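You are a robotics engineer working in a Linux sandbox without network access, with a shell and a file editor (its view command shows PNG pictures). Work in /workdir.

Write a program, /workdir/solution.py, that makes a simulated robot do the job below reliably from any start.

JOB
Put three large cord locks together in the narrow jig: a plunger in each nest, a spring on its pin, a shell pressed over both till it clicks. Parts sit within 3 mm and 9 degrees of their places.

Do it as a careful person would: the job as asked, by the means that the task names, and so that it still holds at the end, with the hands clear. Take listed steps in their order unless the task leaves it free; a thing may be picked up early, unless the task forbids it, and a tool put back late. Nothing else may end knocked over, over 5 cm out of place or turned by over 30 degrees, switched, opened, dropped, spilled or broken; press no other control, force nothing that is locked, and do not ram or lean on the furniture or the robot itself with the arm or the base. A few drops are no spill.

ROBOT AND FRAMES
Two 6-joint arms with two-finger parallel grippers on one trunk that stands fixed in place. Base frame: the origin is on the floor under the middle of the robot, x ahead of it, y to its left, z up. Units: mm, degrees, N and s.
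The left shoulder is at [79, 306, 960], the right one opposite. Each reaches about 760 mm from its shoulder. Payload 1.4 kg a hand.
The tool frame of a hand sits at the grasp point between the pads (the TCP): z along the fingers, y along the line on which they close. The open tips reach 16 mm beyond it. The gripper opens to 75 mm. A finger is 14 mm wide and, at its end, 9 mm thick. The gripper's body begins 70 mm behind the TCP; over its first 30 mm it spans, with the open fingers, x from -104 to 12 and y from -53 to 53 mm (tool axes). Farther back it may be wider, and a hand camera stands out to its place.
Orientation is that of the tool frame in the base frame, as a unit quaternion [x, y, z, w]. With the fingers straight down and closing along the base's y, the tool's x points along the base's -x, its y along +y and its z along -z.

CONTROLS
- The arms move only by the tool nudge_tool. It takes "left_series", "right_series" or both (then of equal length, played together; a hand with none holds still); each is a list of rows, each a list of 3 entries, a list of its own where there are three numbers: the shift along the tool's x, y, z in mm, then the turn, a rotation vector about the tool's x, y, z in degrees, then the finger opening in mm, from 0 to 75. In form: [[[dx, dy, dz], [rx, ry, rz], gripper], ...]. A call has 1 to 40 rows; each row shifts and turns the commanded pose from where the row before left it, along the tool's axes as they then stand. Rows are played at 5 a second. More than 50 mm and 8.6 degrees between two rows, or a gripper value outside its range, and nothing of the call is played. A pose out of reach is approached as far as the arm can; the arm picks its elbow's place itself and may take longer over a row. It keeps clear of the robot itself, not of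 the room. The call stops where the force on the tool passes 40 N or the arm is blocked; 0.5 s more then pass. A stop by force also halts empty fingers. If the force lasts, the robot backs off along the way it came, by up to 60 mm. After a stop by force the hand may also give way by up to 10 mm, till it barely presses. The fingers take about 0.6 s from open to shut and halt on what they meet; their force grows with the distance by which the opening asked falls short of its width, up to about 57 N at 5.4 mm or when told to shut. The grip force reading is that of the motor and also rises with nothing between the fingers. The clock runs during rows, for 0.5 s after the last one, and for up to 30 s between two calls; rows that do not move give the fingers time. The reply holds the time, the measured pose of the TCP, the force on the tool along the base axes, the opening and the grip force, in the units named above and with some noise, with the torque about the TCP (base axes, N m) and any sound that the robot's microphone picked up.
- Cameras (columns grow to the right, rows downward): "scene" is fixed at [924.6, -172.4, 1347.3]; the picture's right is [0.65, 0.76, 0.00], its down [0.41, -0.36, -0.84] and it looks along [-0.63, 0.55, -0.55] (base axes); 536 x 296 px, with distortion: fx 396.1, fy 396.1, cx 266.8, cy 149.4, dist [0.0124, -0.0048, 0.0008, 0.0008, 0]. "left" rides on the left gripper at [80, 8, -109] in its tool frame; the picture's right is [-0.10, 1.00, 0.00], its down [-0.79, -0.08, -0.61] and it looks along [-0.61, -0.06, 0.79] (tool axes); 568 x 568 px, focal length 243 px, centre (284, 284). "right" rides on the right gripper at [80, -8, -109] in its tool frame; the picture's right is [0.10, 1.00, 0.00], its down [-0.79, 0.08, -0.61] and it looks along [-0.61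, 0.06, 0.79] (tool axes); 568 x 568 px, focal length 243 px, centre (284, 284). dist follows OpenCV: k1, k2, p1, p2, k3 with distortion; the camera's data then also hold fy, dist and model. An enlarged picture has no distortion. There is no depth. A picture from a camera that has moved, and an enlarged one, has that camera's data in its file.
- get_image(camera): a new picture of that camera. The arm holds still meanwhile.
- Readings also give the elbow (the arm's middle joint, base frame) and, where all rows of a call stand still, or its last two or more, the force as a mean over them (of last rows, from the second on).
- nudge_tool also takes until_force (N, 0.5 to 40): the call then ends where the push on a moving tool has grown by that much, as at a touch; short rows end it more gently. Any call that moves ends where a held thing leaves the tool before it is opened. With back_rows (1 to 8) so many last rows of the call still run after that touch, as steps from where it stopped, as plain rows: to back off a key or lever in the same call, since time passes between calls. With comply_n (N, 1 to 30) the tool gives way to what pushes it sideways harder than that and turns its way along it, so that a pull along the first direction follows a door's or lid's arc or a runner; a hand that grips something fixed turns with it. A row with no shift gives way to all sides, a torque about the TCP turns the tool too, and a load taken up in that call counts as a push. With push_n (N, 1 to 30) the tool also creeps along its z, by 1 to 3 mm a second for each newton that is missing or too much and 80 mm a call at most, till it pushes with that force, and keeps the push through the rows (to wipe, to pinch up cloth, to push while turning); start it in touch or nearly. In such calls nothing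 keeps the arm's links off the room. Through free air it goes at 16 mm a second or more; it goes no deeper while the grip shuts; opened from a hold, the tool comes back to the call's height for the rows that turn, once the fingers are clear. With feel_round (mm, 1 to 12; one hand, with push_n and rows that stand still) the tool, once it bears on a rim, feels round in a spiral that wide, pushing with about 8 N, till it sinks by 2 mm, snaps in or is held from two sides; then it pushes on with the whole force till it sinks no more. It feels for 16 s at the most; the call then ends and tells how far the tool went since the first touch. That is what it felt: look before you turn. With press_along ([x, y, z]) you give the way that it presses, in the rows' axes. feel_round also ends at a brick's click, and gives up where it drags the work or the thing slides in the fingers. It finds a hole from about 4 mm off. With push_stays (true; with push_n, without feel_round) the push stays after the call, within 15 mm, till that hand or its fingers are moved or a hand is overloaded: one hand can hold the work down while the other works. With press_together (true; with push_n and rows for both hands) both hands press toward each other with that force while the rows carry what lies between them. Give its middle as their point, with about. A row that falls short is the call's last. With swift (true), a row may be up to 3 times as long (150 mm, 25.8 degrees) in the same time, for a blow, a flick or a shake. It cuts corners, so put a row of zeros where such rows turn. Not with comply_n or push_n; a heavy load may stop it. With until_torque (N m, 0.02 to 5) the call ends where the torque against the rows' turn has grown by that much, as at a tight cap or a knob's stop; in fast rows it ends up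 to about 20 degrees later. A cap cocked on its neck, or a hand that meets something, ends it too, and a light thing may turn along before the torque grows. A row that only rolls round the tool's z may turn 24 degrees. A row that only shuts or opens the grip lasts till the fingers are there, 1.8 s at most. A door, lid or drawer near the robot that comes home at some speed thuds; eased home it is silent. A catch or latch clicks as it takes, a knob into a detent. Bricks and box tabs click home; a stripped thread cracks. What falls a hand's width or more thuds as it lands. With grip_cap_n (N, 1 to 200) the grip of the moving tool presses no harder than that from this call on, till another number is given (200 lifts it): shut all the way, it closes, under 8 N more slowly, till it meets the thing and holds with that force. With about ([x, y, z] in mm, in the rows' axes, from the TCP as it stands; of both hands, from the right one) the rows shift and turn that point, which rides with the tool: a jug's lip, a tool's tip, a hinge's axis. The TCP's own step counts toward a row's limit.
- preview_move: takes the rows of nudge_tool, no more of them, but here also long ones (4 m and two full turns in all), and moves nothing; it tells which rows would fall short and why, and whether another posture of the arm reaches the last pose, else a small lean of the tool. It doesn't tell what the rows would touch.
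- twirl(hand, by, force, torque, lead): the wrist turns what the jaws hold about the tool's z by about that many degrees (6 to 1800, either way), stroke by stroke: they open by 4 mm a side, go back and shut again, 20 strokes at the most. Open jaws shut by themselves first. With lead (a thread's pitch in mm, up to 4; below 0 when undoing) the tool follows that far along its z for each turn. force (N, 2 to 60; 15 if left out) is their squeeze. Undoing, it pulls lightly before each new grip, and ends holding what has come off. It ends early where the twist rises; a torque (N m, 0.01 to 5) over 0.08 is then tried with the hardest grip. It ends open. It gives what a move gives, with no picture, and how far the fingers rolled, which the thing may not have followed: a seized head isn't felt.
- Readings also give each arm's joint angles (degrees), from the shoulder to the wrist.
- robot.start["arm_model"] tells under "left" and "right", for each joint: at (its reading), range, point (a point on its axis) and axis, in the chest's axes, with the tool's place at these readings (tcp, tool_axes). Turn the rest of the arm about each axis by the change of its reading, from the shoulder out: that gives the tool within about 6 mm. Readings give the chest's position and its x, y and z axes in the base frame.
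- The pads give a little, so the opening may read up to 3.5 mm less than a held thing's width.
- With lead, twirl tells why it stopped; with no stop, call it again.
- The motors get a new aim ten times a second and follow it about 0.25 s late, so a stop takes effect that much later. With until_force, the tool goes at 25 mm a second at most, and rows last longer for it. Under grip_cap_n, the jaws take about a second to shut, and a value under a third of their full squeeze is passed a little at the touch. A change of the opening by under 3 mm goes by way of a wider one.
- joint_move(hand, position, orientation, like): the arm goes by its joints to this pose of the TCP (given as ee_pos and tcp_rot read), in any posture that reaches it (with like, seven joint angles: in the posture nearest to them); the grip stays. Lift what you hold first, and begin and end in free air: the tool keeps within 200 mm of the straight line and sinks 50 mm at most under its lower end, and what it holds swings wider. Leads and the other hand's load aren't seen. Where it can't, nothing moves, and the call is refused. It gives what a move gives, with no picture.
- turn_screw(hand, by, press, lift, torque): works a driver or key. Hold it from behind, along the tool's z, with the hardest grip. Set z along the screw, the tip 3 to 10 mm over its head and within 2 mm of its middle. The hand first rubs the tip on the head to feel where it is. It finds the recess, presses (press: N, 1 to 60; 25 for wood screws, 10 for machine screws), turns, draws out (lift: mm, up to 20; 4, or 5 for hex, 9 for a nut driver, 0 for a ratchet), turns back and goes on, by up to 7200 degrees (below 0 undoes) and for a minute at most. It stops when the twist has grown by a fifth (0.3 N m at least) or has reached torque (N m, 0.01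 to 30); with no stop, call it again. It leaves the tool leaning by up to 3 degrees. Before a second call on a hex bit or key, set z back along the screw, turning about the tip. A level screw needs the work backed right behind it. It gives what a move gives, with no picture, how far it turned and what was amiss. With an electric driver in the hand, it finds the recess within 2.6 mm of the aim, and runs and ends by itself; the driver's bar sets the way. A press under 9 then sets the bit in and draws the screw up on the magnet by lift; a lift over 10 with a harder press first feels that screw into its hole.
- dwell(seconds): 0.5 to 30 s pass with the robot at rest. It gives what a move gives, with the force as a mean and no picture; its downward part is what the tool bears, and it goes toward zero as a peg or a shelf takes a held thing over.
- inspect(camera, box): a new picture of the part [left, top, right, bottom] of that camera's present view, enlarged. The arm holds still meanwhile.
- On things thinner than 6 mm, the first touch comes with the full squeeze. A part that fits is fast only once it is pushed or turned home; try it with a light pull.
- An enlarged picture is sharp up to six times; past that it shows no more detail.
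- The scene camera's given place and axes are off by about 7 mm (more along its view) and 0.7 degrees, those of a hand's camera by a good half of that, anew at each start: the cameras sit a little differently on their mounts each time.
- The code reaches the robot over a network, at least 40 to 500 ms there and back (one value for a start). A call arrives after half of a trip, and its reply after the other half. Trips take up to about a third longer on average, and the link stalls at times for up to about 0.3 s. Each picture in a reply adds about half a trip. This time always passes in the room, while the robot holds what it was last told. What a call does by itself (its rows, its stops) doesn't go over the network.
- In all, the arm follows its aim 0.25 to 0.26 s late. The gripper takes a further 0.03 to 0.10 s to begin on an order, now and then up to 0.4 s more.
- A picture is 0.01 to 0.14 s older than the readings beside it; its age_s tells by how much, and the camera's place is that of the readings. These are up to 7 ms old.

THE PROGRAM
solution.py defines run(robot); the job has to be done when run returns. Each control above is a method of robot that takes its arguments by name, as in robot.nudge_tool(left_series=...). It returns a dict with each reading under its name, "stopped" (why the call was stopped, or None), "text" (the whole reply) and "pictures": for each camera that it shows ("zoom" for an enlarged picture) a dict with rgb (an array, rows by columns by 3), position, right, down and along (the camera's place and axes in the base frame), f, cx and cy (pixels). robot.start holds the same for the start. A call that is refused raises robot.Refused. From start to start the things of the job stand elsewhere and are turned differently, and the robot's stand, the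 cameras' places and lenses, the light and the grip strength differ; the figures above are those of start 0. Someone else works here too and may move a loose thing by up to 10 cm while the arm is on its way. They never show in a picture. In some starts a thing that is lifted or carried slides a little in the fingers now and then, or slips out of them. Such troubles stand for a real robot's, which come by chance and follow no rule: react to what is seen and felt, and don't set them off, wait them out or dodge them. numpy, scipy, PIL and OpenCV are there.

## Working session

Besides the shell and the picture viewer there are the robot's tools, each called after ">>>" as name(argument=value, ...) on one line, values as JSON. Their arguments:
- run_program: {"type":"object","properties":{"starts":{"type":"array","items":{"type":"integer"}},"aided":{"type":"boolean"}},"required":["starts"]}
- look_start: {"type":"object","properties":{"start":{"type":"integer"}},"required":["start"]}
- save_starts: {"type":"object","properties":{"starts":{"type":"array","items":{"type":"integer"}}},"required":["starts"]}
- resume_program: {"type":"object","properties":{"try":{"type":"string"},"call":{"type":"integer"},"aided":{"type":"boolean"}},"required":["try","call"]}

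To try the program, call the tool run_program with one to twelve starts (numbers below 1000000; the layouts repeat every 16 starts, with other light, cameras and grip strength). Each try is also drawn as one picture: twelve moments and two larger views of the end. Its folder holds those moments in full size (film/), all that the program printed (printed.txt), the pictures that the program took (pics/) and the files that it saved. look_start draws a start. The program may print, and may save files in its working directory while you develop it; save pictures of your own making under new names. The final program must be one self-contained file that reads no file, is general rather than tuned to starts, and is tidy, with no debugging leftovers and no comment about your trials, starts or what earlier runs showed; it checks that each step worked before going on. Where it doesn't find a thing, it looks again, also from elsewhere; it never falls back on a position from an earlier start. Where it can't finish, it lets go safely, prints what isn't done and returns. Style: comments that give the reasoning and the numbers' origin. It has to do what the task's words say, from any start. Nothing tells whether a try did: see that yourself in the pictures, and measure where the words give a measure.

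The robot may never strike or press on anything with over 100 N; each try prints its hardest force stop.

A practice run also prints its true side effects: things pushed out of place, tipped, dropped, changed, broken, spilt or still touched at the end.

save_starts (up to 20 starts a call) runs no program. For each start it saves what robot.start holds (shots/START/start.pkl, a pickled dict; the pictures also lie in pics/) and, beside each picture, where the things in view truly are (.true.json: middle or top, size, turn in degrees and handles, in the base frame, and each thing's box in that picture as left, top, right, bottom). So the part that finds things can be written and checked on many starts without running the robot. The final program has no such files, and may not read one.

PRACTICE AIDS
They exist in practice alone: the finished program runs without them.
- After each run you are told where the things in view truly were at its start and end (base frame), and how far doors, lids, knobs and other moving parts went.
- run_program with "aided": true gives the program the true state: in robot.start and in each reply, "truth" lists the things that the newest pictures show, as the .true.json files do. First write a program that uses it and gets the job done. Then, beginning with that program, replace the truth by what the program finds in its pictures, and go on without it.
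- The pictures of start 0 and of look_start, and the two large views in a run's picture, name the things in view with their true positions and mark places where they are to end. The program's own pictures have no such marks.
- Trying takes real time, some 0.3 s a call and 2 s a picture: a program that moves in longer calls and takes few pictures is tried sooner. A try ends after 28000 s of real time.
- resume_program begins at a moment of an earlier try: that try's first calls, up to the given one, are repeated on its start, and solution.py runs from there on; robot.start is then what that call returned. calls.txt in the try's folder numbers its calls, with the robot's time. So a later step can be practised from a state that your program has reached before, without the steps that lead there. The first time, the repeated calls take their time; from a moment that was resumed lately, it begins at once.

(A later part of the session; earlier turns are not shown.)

View /workdir/pics/m.png

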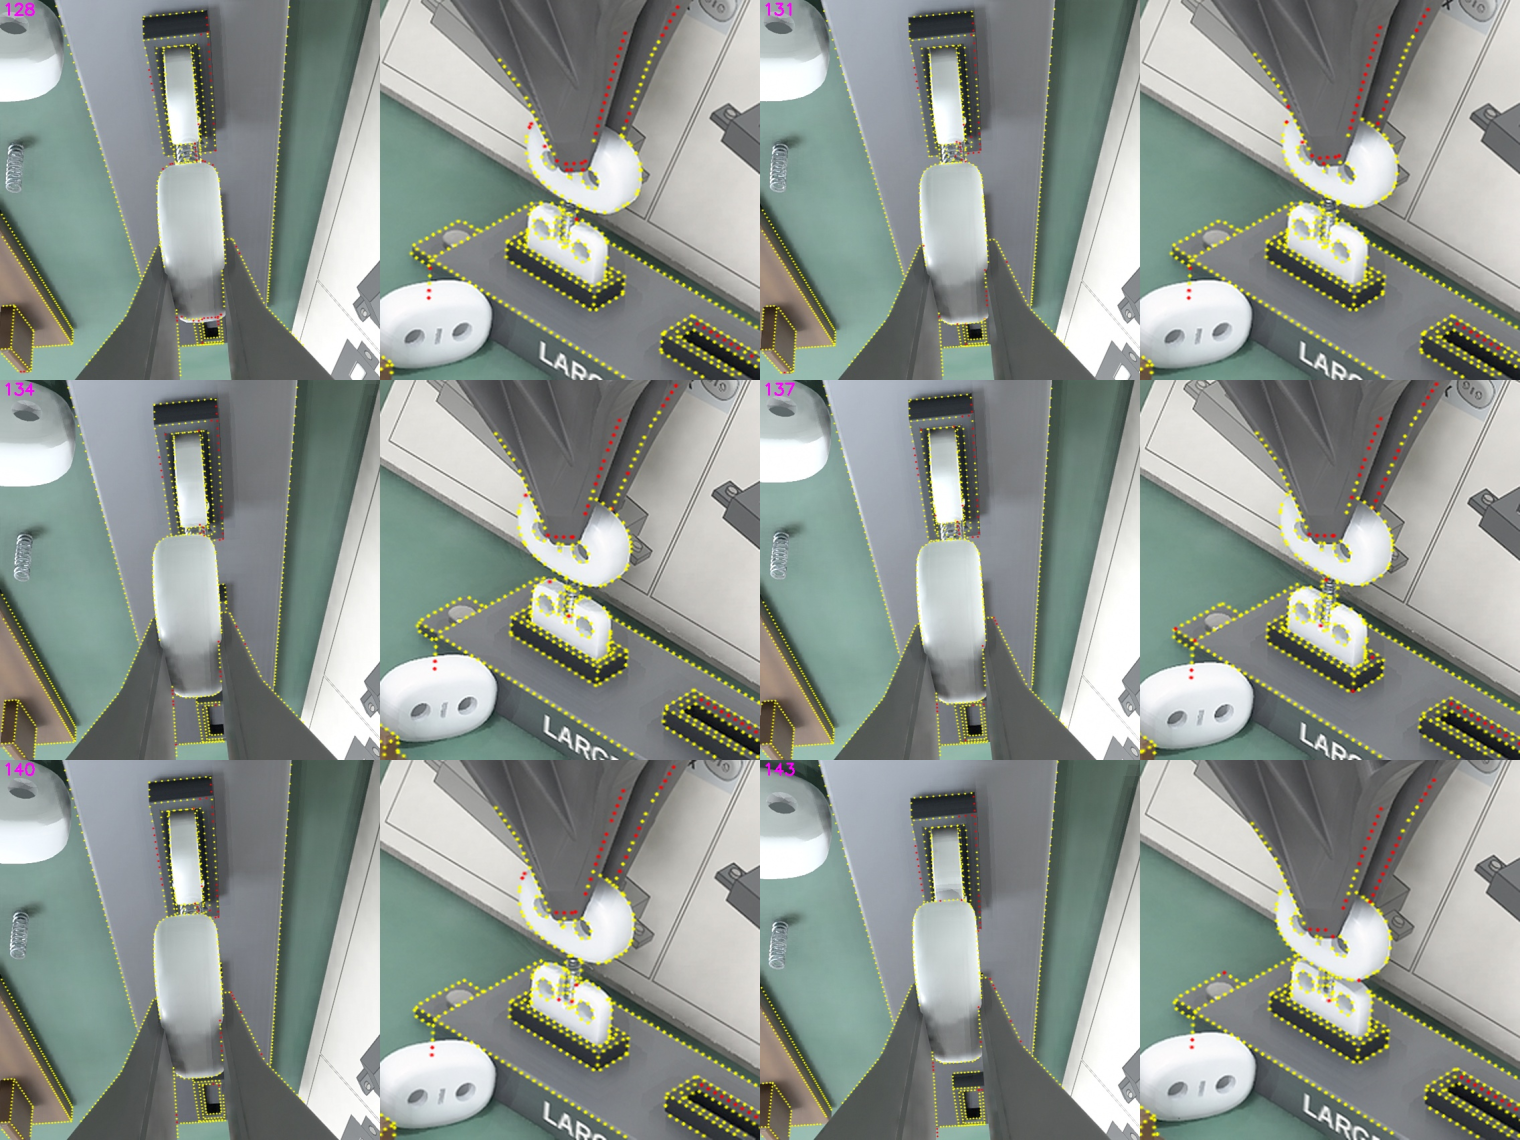

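```bash
cd /workdir/dev; ls -la; wc -l p*_*.py; cat mk.sh
```

```text
total 568
drwxr-xr-x 5 agent agent   4096 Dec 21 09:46 .
drwxr-xr-x 8 agent agent   4096 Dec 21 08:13 ..
-rw-r--r-- 1 agent agent  18491 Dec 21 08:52 bench.pkl
-rw-r--r-- 1 agent agent   1069 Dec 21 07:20 c1.pkl
-rw-r--r-- 1 agent agent    420 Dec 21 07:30 c2.pkl
-rw-r--r-- 1 agent agent   5777 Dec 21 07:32 c4.pkl
-rw-r--r-- 1 agent agent 112783 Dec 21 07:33 c5.pkl
-rw-r--r-- 1 agent agent   3760 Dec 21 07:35 c7.pkl
-rw-r--r-- 1 agent agent   1951 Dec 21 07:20 cal1.py
-rw-r--r-- 1 agent agent   1910 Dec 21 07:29 cal2.py
-rw-r--r-- 1 agent agent    449 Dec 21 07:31 cal3.py
-rw-r--r-- 1 agent agent   1959 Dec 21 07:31 cal4.py
-rw-r--r-- 1 agent agent    682 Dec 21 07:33 cal5.py
-rw-r--r-- 1 agent agent    679 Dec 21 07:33 cal6.py
-rw-r--r-- 1 agent agent   3893 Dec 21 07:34 cal7.py
-rw-r--r-- 1 agent agent   1102 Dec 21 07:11 e1.py
-rw-r--r-- 1 agent agent   1925 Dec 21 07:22 e2.py
-rw-r--r-- 1 agent agent   1174 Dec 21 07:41 e3.py
-rw-r--r-- 1 agent agent   3361 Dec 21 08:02 e4.py
-rw-r--r-- 1 agent agent   3898 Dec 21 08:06 e4b.py
-rw-r--r-- 1 agent agent   3373 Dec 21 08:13 e4base.py
-rw-r--r-- 1 agent agent   1198 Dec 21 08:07 e5.py
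-rw-r--r-- 1 agent agent   3387 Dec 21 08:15 e6.py
-rw-r--r-- 1 agent agent   2347 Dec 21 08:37 e7.py
-rw-r--r-- 1 agent agent    242 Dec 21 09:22 e8.py
-rw-r--r-- 1 agent agent    145 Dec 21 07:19 env.py
-rw-r--r-- 1 agent agent   5338 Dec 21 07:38 jigs.pkl
-rw-r--r-- 1 agent agent   2711 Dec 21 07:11 lib0.py
-rwxr-xr-x 1 agent agent    251 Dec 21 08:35 mk.sh
-rw-r--r-- 1 agent agent    773 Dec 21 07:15 mont.py
-rw-r--r-- 1 agent agent   2031 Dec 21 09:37 o0.txt
-rw-r--r-- 1 agent agent   1970 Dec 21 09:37 o8.txt
drwxr-xr-x 2 agent agent   4096 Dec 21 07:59 old
drwxr-xr-x 2 agent agent   4096 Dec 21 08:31 old2
drwxr-xr-x 2 agent agent   4096 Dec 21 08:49 old3
-rw-r--r-- 1 agent agent   2168 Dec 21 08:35 p1_geom.py
-rw-r--r-- 1 agent agent   4551 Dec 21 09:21 p2_shape.py
-rw-r--r-- 1 agent agent   9460 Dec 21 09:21 p3_models.py
-rw-r--r-- 1 agent agent  16086 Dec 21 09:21 p4_fit.py
-rw-r--r-- 1 agent agent   5103 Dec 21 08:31 p5_kin.py
-rw-r--r-- 1 agent agent  11746 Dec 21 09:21 p6_arm.py
-rw-r--r-- 1 agent agent   6481 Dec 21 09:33 p7_space.py
-rw-r--r-- 1 agent agent  11570 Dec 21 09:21 p8_find.py
-rw-r--r-- 1 agent agent   6664 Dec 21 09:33 p90_plan.py
-rw-r--r-- 1 agent agent  11589 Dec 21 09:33 p91_bench.py
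-rw-r--r-- 1 agent agent  11023 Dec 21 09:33 p92_job.py
-rw-r--r-- 1 agent agent  26868 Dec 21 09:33 prof
-rw-r--r-- 1 agent agent    695 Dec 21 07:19 t1.py
-rw-r--r-- 1 agent agent    813 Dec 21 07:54 t10.py
-rw-r--r-- 1 agent agent    930 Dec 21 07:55 t11.py
-rw-r--r-- 1 agent agent   2428 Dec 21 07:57 t12.py
-rw-r--r-- 1 agent agent   1134 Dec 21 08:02 t13.py
-rw-r--r-- 1 agent agent    513 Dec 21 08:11 t14.py
-rw-r--r-- 1 agent agent    569 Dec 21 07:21 t2.py
-rw-r--r-- 1 agent agent    707 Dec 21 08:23 t20.py
-rw-r--r-- 1 agent agent    995 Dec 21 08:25 t21.py
-rw-r--r-- 1 agent agent   1067 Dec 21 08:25 t22.py
-rw-r--r-- 1 agent agent    942 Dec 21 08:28 t23.py
-rw-r--r-- 1 agent agent    638 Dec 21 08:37 t24.py
-rw-r--r-- 1 agent agent    397 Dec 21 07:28 t3.py
-rw-r--r-- 1 agent agent    172 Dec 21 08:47 t30.py
-rw-r--r-- 1 agent agent   1288 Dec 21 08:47 t31.py
-rw-r--r-- 1 agent agent    516 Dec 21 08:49 t32.py
-rw-r--r-- 1 agent agent    914 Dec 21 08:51 t33.py
-rw-r--r-- 1 agent agent   1972 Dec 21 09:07 t34.py
-rw-r--r-- 1 agent agent    425 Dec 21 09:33 t35.py
-rw-r--r-- 1 agent agent   2141 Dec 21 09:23 t36.py
-rw-r--r-- 1 agent agent    184 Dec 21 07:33 t4.py
-rw-r--r-- 1 agent agent    971 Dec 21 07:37 t5.py
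-rw-r--r-- 1 agent agent    973 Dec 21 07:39 t6.py
-rw-r--r-- 1 agent agent    860 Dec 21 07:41 t7.py
-rw-r--r-- 1 agent agent   1759 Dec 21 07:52 t8.py
-rw-r--r-- 1 agent agent    297 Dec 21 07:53 t9.py
-rw-r--r-- 1 agent agent   6603 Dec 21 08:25 tools.py
-rw-r--r-- 1 agent agent  21320 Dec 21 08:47 truth.pkl
-rw-r--r-- 1 agent agent    470 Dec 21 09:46 ws.py
-rw-r--r-- 1 agent agent   2464 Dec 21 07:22 x_bot.py
-rw-r--r-- 1 agent agent    215 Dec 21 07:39 x_bot_down.py
-rw-r--r-- 1 agent agent   1376 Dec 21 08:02 x_exp.py
-rw-r--r-- 1 agent agent   2875 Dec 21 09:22 x_rec.py
   92 p1_geom.py
   88 p2_shape.py
  197 p3_models.py
  330 p4_fit.py
   96 p5_kin.py
  225 p6_arm.py
  129 p7_space.py
  222 p8_find.py
  125 p90_plan.py
  225 p91_bench.py
  209 p92_job.py
 1938 total
#!/bin/bash
# usage: mk.sh eN.py  -> experiment build ; mk.sh -> final build
cd /workdir/dev
if [ -n "$1" ]; then cat p[0-9]*_*.py x_rec.py x_exp.py "$@" > ../solution.py; else cat p[0-9]*_*.py > ../solution.py; fi
python -m py_compile ../solution.py
```

```bash
cd /workdir/dev; cat p1_*.py p2_*.py p3_*.py
```

```text
import copy
import functools

import cv2
import numpy as np
from scipy.linalg import block_diag
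from scipy.spatial import ConvexHull
from scipy.spatial.transform import Rotation

# ----------------------------------------------------------------------------
# Geometry. Poses are 4 x 4 matrices, lengths mm, angles radians unless named deg.
# ----------------------------------------------------------------------------
X, Y, Z = np.eye(3)
DEG = np.pi / 180


def norm(v):
    return float(np.linalg.norm(v))


def unit(v):
    v = np.asarray(v, float)
    return v / np.maximum(np.linalg.norm(v, axis=-1, keepdims=True), 1e-12)


def rot(v):
    """Rotation matrix of a rotation vector."""
    return cv2.Rodrigues(np.array(v, float))[0]


def rotvec(R):
    return Rotation.from_matrix(R).as_rotvec()


def pose(R=None, p=(0, 0, 0)):
    T = np.eye(4)
    if R is not None:
        T[:3, :3] = R
    T[:3, 3] = p
    return T


def shift(*p):
    return pose(None, p[0] if len(p) == 1 else p)


def inv(T):
    return pose(T[:3, :3].T, -T[:3, :3].T @ T[:3, 3])


def apply(T, points):
    return np.asarray(points, float) @ T[:3, :3].T + T[:3, 3]


def nudged(T, d):
    """T shifted by d[:3] and turned about its own origin by d[3:], in the outer axes."""
    return pose(rot(d[3:]) @ T[:3, :3], T[:3, 3] + d[:3])


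def gap(A, B):
    """The d for which nudged(B, d) is A."""
    return np.r_[A[:3, 3] - B[:3, 3], rotvec(A[:3, :3] @ B[:3, :3].T)]


def screw(axis, point, by):
    R = rot(axis * by)
    return pose(R, point - R @ point)


def skew(v):
    return np.array([[0, -v[2], v[1]], [v[2], 0, -v[0]], [-v[1], v[0], 0.0]])


def angle(a, b):
    return float(np.arccos(np.clip(unit(a) @ unit(b), -1, 1)))


def swing(a, b):
    """The least rotation that takes direction a to direction b."""
    return rot(unit(np.cross(a, b)) * angle(a, b))


def heading(v):
    return float(np.arctan2(v[1], v[0]))


def box(x, y, z):
    """Corners of a box; each side is a (low, high) pair or a half width."""
    sides = [s if np.ndim(s) else (-s, s) for s in (x, y, z)]
    return np.array([[a, b, c] for a in sides[0] for b in sides[1] for c in sides[2]], float)


class Shape:
    """What a thing looks like: its edges, and the convex solids that can hide edges."""

    def __init__(self):
        self.edges = np.zeros((0, 4, 3))      # two ends and the normals of the two faces
        self.sharp = np.zeros(0, bool)        # seen also where both faces look at the camera
        self.bright = np.zeros(0, bool)       # as an outline, brighter than what is behind it
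        self.owner = np.zeros(0, int)         # the solid that cannot hide this edge
        self.solids, self.balls = [], []      # each solid's planes, and a ball that holds it
        self.cuts = []                        # boxes cut out of the first solid's edges
        self.corners = np.zeros((0, 3))

    def _add(self, edges, sharp, bright, owner):
        n = len(edges)
        self.edges = np.concatenate([self.edges, edges])
        self.sharp = np.r_[self.sharp, np.broadcast_to(sharp, n)]
        self.bright = np.r_[self.bright, np.full(n, bright)]
        self.owner = np.r_[self.owner, np.full(n, owner)]

    def solid(self, points, edges=True, hides=True, crease=50, bright=False):
        points = np.asarray(points, float)
        hull = ConvexHull(points)
        self.corners = np.r_[self.corners, points[hull.vertices]]
        if hides:
            self.solids.append(np.unique(hull.equations.round(5), axis=0))
            middle = (points.min(0) + points.max(0)) / 2
            self.balls.append((middle, np.linalg.norm(points - middle, axis=1).max()))
        if edges:
            face, side = np.nonzero(hull.neighbors > np.arange(len(hull.neighbors))[:, None])
            n0, n1 = hull.equations[face, :3], hull.equations[hull.neighbors[face, side], :3]
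            ends = [points[hull.simplices[face, (side + k) % 3]] for k in (1, 2)]
            cos = (n0 * n1).sum(1)
            real = cos < 0.99999
            self._add(np.stack([*ends, n0, n1], 1)[real], cos[real] < np.cos(crease * DEG),
                      bright, len(self.solids) - 1 if hides else -1)
        return self

    def line(self, points, facing, owner=-1):
        """A sharp edge along a polyline, seen from the side that `facing` points to."""
        p = np.asarray(points, float)
        n = np.broadcast_to(unit(facing), p[1:].shape)
        self._add(np.stack([p[:-1], p[1:], n, n], 1), True, False, owner)
        return self

    def probe(self, *args):
        return Probe(*args)

    def hides(self, points, eye, margin=-0.15, owner=None):
        """Which points lie behind or inside a solid (grown by margin), seen from eye."""
        hidden = np.zeros(len(points), bool)
        rays = unit(points - eye)
        for k, (planes, (middle, radius)) in enumerate(zip(self.solids, self.balls)):
            near = (middle - eye) @ (middle - eye) - (rays @ (middle - eye)) ** 2 < (radius + 1) ** 2
            if owner is not None:
                near &= owner != k
            if not near.any():
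                continue
            at_point = points[near] @ planes[:, :3].T + planes[:, 3] - margin
            at_eye = planes[:, :3] @ eye + planes[:, 3] - margin
            with np.errstate(divide='ignore', invalid='ignore'):
                t = at_point / (at_point - at_eye)
            enter = np.where(at_point > 0, np.where(at_eye > 0, 2, t), 0).max(1)
            leave = np.where((at_point <= 0) & (at_eye > 0), t, 1).min(1)
            hidden[near] |= enter < leave
        return hidden

    def samples(self, eye, step):
        """Points on the edges seen from eye, with directions and outward normals (or zeros)."""
        a, b, n0, n1 = self.edges.transpose(1, 0, 2)
        sight = unit(eye - (a + b) / 2)
        f0, f1 = (n0 * sight).sum(1), (n1 * sight).sum(1)
        outline = f0 * f1 < 0
        # A crease next to a face that is seen nearly edge-on cannot be told from the outline.
        seen = outline | (self.sharp & (np.minimum(f0, f1) > 0.12))
        a, d = a[seen], (b - a)[seen]
        ends = np.cumsum(np.linalg.norm(np.cross(d, sight[seen]), axis=1))
        at = np.arange(step / 2, ends[-1] if len(ends) else 0, step)
        i = np.searchsorted(ends, at)
        starts = np.r_[0, ends][i]
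        points = a[i] + d[i] * ((at - starts) / (ends[i] - starts))[:, None]
        out = ((n0 + n1) * (outline & self.bright)[:, None])[seen][i]
        owner = self.owner[seen][i]
        keep = ~self.hides(points, eye, owner=owner)
        for low, high in self.cuts:
            keep &= ~((points > low) & (points < high)).all(1)
        return points[keep], unit(d[i])[keep], out[keep]


# ----------------------------------------------------------------------------
# The things. All sizes were measured from enlarged pictures.
# A part's frame: origin in its middle, x along its length, z up as it sits in the jig.
# The jig's and the board's: origin on the table, x along the length.
# ----------------------------------------------------------------------------
TABLE = 740.0
NEST_PITCH, NEST_FLOOR, NEST_RIM = 68.5, 16.8, 24.1
BOARD_TOP = 9.0
PLUNGER_HALF = np.array([15.33, 3.12, 11.4])
SHELL_HALF = np.array([20.83, 6.48, 14.04])
SPRING_HALF = np.array([2.6, 2.6, 8.4])
NOTCH_FLOOR, PIN_TIP = 3.34, 12.95
MOUTH = 15.8, 3.5
FINGER_TIP = 16.0


def rectangle(a, b, z, x=0.0):
    return [[x - a, -b, z], [x + a, -b, z], [x + a, b, z], [x - a, b, z], [x - a, -b, z]]


def oval(a, b, power, y, count=40):
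    t = (np.arange(count) + 0.5) * 2 * np.pi / count
    r = (np.abs(np.cos(t)) ** power + np.abs(np.sin(t)) ** power) ** (-1 / power)
    return np.c_[a * r * np.cos(t), np.full(count, y), b * r * np.sin(t)]


def hole(x, y, z, radius):
    t = np.linspace(0, 2 * np.pi, 17)
    return np.c_[x + radius * np.cos(t), np.full(17, y), z + radius * np.sin(t)]


def disc(radius, z, count=12, x=0.0, y=0.0):
    t = np.arange(count) * 2 * np.pi / count
    return np.c_[x + radius * np.cos(t), y + radius * np.sin(t), np.full(count, z)]


def jig_shape(detail=True):
    shape = Shape().solid(box(105.1, 26.0, (0, NEST_FLOOR)))
    # The foot of the bar lies in its own soft shadow, which would pull the fit outward.
    shape.cuts = [([-106, -27, -1], [106, 27, 0.5])]
    for side in (-1, 1):
        shape.solid(box((side * 105.1, side * 127.4), 12, (0, 3.6)))
    for x in NEST_PITCH * np.arange(-1, 2):
        shape.solid(box((x - 19.65, x + 19.65), 7.18, (NEST_FLOOR, NEST_RIM)), hides=not detail)
        if detail:
            shape.line(rectangle(17.1, 4.94, NEST_RIM, x), Z).line(rectangle(15.8, 3.5, 22.5, x), Z)
            for side in (-1, 1):
                for (a, b), (c, d) in ((((-19.65, 19.65), (3.5, 7.18)), ((-19.65, 19.65), (4.94, 7.18))),
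                                       (((15.8, 19.65), (-7.18, 7.18)), ((17.1, 19.65), (-7.18, 7.18)))):
                    shape.solid(np.r_[box(a, b, (NEST_FLOOR, 22.5)), box(c, d, (NEST_FLOOR, NEST_RIM))]
                                * [side, side, 1] + [x, 0, 0], edges=False)
    return shape


# The board's holders as boxes: for shells, springs and plungers.
BOARD_HOLDERS = [((x - a, x + a), (y - b, y + b), (BOARD_TOP, top)) for x in (-75.4, 0, 75.4)
                 for a, y, b, top in ((14.4, 46.5, 3.0, 30.5), (1.2, 2.0, 1.2, 16.5), (18.6, -43.5, 5.7, 14.9))]


def board_shape():
    shape = Shape().solid(box(110, 64, (0.8, BOARD_TOP)))
    for k, holder in enumerate(BOARD_HOLDERS):
        if k % 3 != 1:
            shape.solid(box(*holder))
    return shape


def plunger_shape():
    a, h, b = PLUNGER_HALF
    notch = 3.36
    shape = Shape().solid(np.concatenate([oval(a - inset, b - inset, 5.2, side * y, 48) for side in (-1, 1)
                                          for y, inset in ((h, 0.58), (h - 0.58, 0))]),
                          crease=180, bright=True, hides=False)
    shape.cuts = [([-notch + 0.1, -5, 10], [notch - 0.1, -1.6, 12]), ([-notch + 0.1, 1.6, 10], [notch - 0.1, 5, 12])]
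    shape.solid(box(a - 2, h - 0.1, (2 - b, NOTCH_FLOOR)), edges=False)
    for side in (-1, 1):
        shape.solid(np.r_[box((side * notch, side * 10), h - 0.1, (2 - b, b - 0.4)),
                          box((side * notch, side * (a - 1)), h - 0.1, (4 - b, b - 4))], edges=False)
        y = side * h
        shape.line(hole(-8.71, y, 4.24, 3.83), side * Y).line(hole(8.71, y, 4.24, 3.83), side * Y)
        shape.line([[-notch, y, b - 0.5], [-notch, y, NOTCH_FLOOR], [notch, y, NOTCH_FLOOR],
                    [notch, y, b - 0.5]], side * Y)
        shape.line([[side * notch, 0.5 - h, b], [side * notch, h - 0.5, b]], Z)
    return shape.solid(np.r_[disc(1.37, NOTCH_FLOOR), disc(1.37, 10.9), disc(0.58, PIN_TIP)], crease=180)


def shell_shape():
    a, h, b = SHELL_HALF
    rings = ((h, 2.94), (5.44, 0.94), (3.48, 0))
    shape = Shape().solid(np.concatenate([oval(a - inset, b - inset, 2.63, side * y)
                                          for side in (-1, 1) for y, inset in rings]), crease=180, bright=True)
    for side in (-1, 1):
        y = side * h
        shape.line(hole(-8.73, y, 0, 3.68), side * Y, 0).line(hole(8.73, y, 0, 3.68), side * Y, 0)
        shape.line([[-0.9, y, -3.55], [0.9, y, -3.55], [0.9, y, 2.6], [-0.9, y, 2.6], [-0.9, y, -3.55]],
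                   side * Y, 0)
    # The mouth follows the rounded underside.
    x = np.linspace(-MOUTH[0], MOUTH[0], 9)
    lip = np.c_[x, np.full(9, MOUTH[1]), -b * (1 - np.abs(x / a) ** 2.63) ** (1 / 2.63)]
    rim = np.r_[lip, lip[::-1] * [1, -1, 1], lip[:1]]
    for ends in zip(rim, rim[1:]):
        shape.line(ends, np.mean(ends, 0) * [0.035, 0.04, 0] - Z, 0)
    return shape


# A finger's cross-sections in the tool frame: z, then its back and front (x), inside and outside (y).
FINGER = np.array([(-50, -63.5, 5.7, 1.9, 24), (-11.3, -28, 5.6, -0.1, 7.7), (FINGER_TIP, -5.6, 5.5, 0, 2.76)])


def finger_shape(width):
    shape = Shape()
    for side in (-1, 1):
        s = [box((back, front), side * (width / 2 + np.array([inner, outer])), (z, z))
             for z, back, front, inner, outer in FINGER]
        shape.solid(np.r_[s[0], s[1]], crease=180).solid(np.r_[s[1], s[2]], crease=180)
    shape.cuts = [([-200, -200, -200], [200, 200, -25]), ([-200, -200, -11.6], [200, 200, -11])]
    return shape


def hand_shape(width):
    """The fingers with the gripper's body behind them, for what they hide."""
    shape = finger_shape(width)
    for side in (-1, 1):
        shape.solid(box((-70, 8), side * (width / 2 + np.array([0, 27])), (-75, -49)), edges=False)
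    return shape.solid(box((-104, 12), 56, (-110, -62)), edges=False).solid(
        box((-80, -8), 36, (-260, -100)), edges=False)


class Coil(Shape):
    """A spring has no outline of its own: it is fitted as a cylinder to the patch of its wires."""

    def probe(self, view, body, *rest):
        # The patch's border is only good to 0.6 mm: both sides must keep pulling.
        return Probe(view.wires(body.T), body, *rest, soft=0.6)


def leaflet_shape():
    """An A3 sheet that leans back by 30 degrees on a stand."""
    sheet = [[-210, -96.5, 0], [-210, 55, 264], [210, 55, 264], [210, -96.5, 0], [-210, -96.5, 0]]
    return Shape().solid(np.r_[sheet, box(210, 96.5, (0, 0))], edges=False).line(sheet, [0, -0.87, 0.5], 0)


def block(x, y, z):
    return Shape().solid(box(x, y, z), edges=False)


JIG, JIG_PLAIN, BOARD, LEAFLET = jig_shape(), jig_shape(False), board_shape(), leaflet_shape()
# The jig is screwed to the bench, so the bench's own things are given in the jig's frame:
# the mat, the part of it that belongs to this job, the sideboard and the next work place.
MAT = (-700, 280), (-320, 400)
WORK = (-310, 280), (-320, 200)
SIDEBOARD = (290, 800), (-97, 900), (0, 306)
NEXT_PLACE = (-700, -315), (-320, 100), (0, 45)
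NEXT_LEAFLET = shift(-487, 192, 0)
# The robot's cross bar and mast, in the base frame.
CROSS_BAR = (-165, 165), (-430, 430), (785, 850)
MAST = (-35, 35), (-35, 35), (850, 1600)


class Kind:
    """A kind of part.

    rests: how it can lie on a level surface: the turn from upright, and the yaws that differ.
    twins: the turns that leave it looking the same.
    grips: the axis that the fingers close along, the point that they aim at, and a cost.
    bite: how far the fingertips reach beyond that point.
    squeeze: by how many mm the fingers are asked to shut further than the part is thick.
    seat: the height of its middle over the table when it is in its place.
    drop: how far above that place it is let go.
    """

    def __init__(self, name, shape, half, rests, twins, grips, bite, squeeze, seat, drop=0.0):
        self.name, self.shape, self.half, self.grips = name, shape, half, grips
        self.rests = [(rot(turn * DEG), span * DEG) for turn, span in rests]
        self.twins = np.array([pose(R) for R in twins])
        self.bite, self.squeeze, self.seat, self.drop = bite, squeeze, seat, drop

    def height(self, R):
        """Of its middle over the surface that it rests on."""
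        return float(-(self.shape.corners @ R[2]).min())


HALF_TURN = [np.eye(3), rot(Z * np.pi)]
PLUNGER = Kind('plunger', plunger_shape(), PLUNGER_HALF, [(0 * X, 180), (90 * X, 360), (90 * Y, 360)], HALF_TURN,
               [(Y, 5.5 * Z, 0.0), (X, 3 * Z, 1.5)] + [(a * Z, b * 8.5 * X, 4.0) for a in (-1, 1) for b in (-1, 1)],
               bite=4.0, squeeze=3.0, seat=NEST_FLOOR + PLUNGER_HALF[2] + 0.6)
SPRING = Kind('spring', Coil().solid(np.r_[disc(2.6, -8.4, 24), disc(2.6, 8.4, 24)], hides=False, crease=180,
                                     bright=True), SPRING_HALF, [(0 * X, 1), (90 * X, 180)],
              [rot(X * end) @ rot(Z * yaw) for end in (0, np.pi) for yaw in np.arange(0, 360, 10) * DEG],
              [(Y, 5.2 * Z, 0.0)], bite=3.0, squeeze=3.2, seat=PLUNGER.seat + NOTCH_FLOOR + SPRING_HALF[2],
              drop=3.0)
SHELL = Kind('shell', shell_shape(), SHELL_HALF, [(0 * X, 180), (90 * X, 360), (180 * X, 180)], HALF_TURN,
             [(Y, 3 * Z, 0.0), (X, 0 * Z, 1.5), (Z, 0 * Z, 2.0), (-Z, 0 * Z, 2.0)],
             bite=6.0, squeeze=6.0, seat=PLUNGER.seat + 11)
KINDS = PLUNGER, SPRING, SHELL
```

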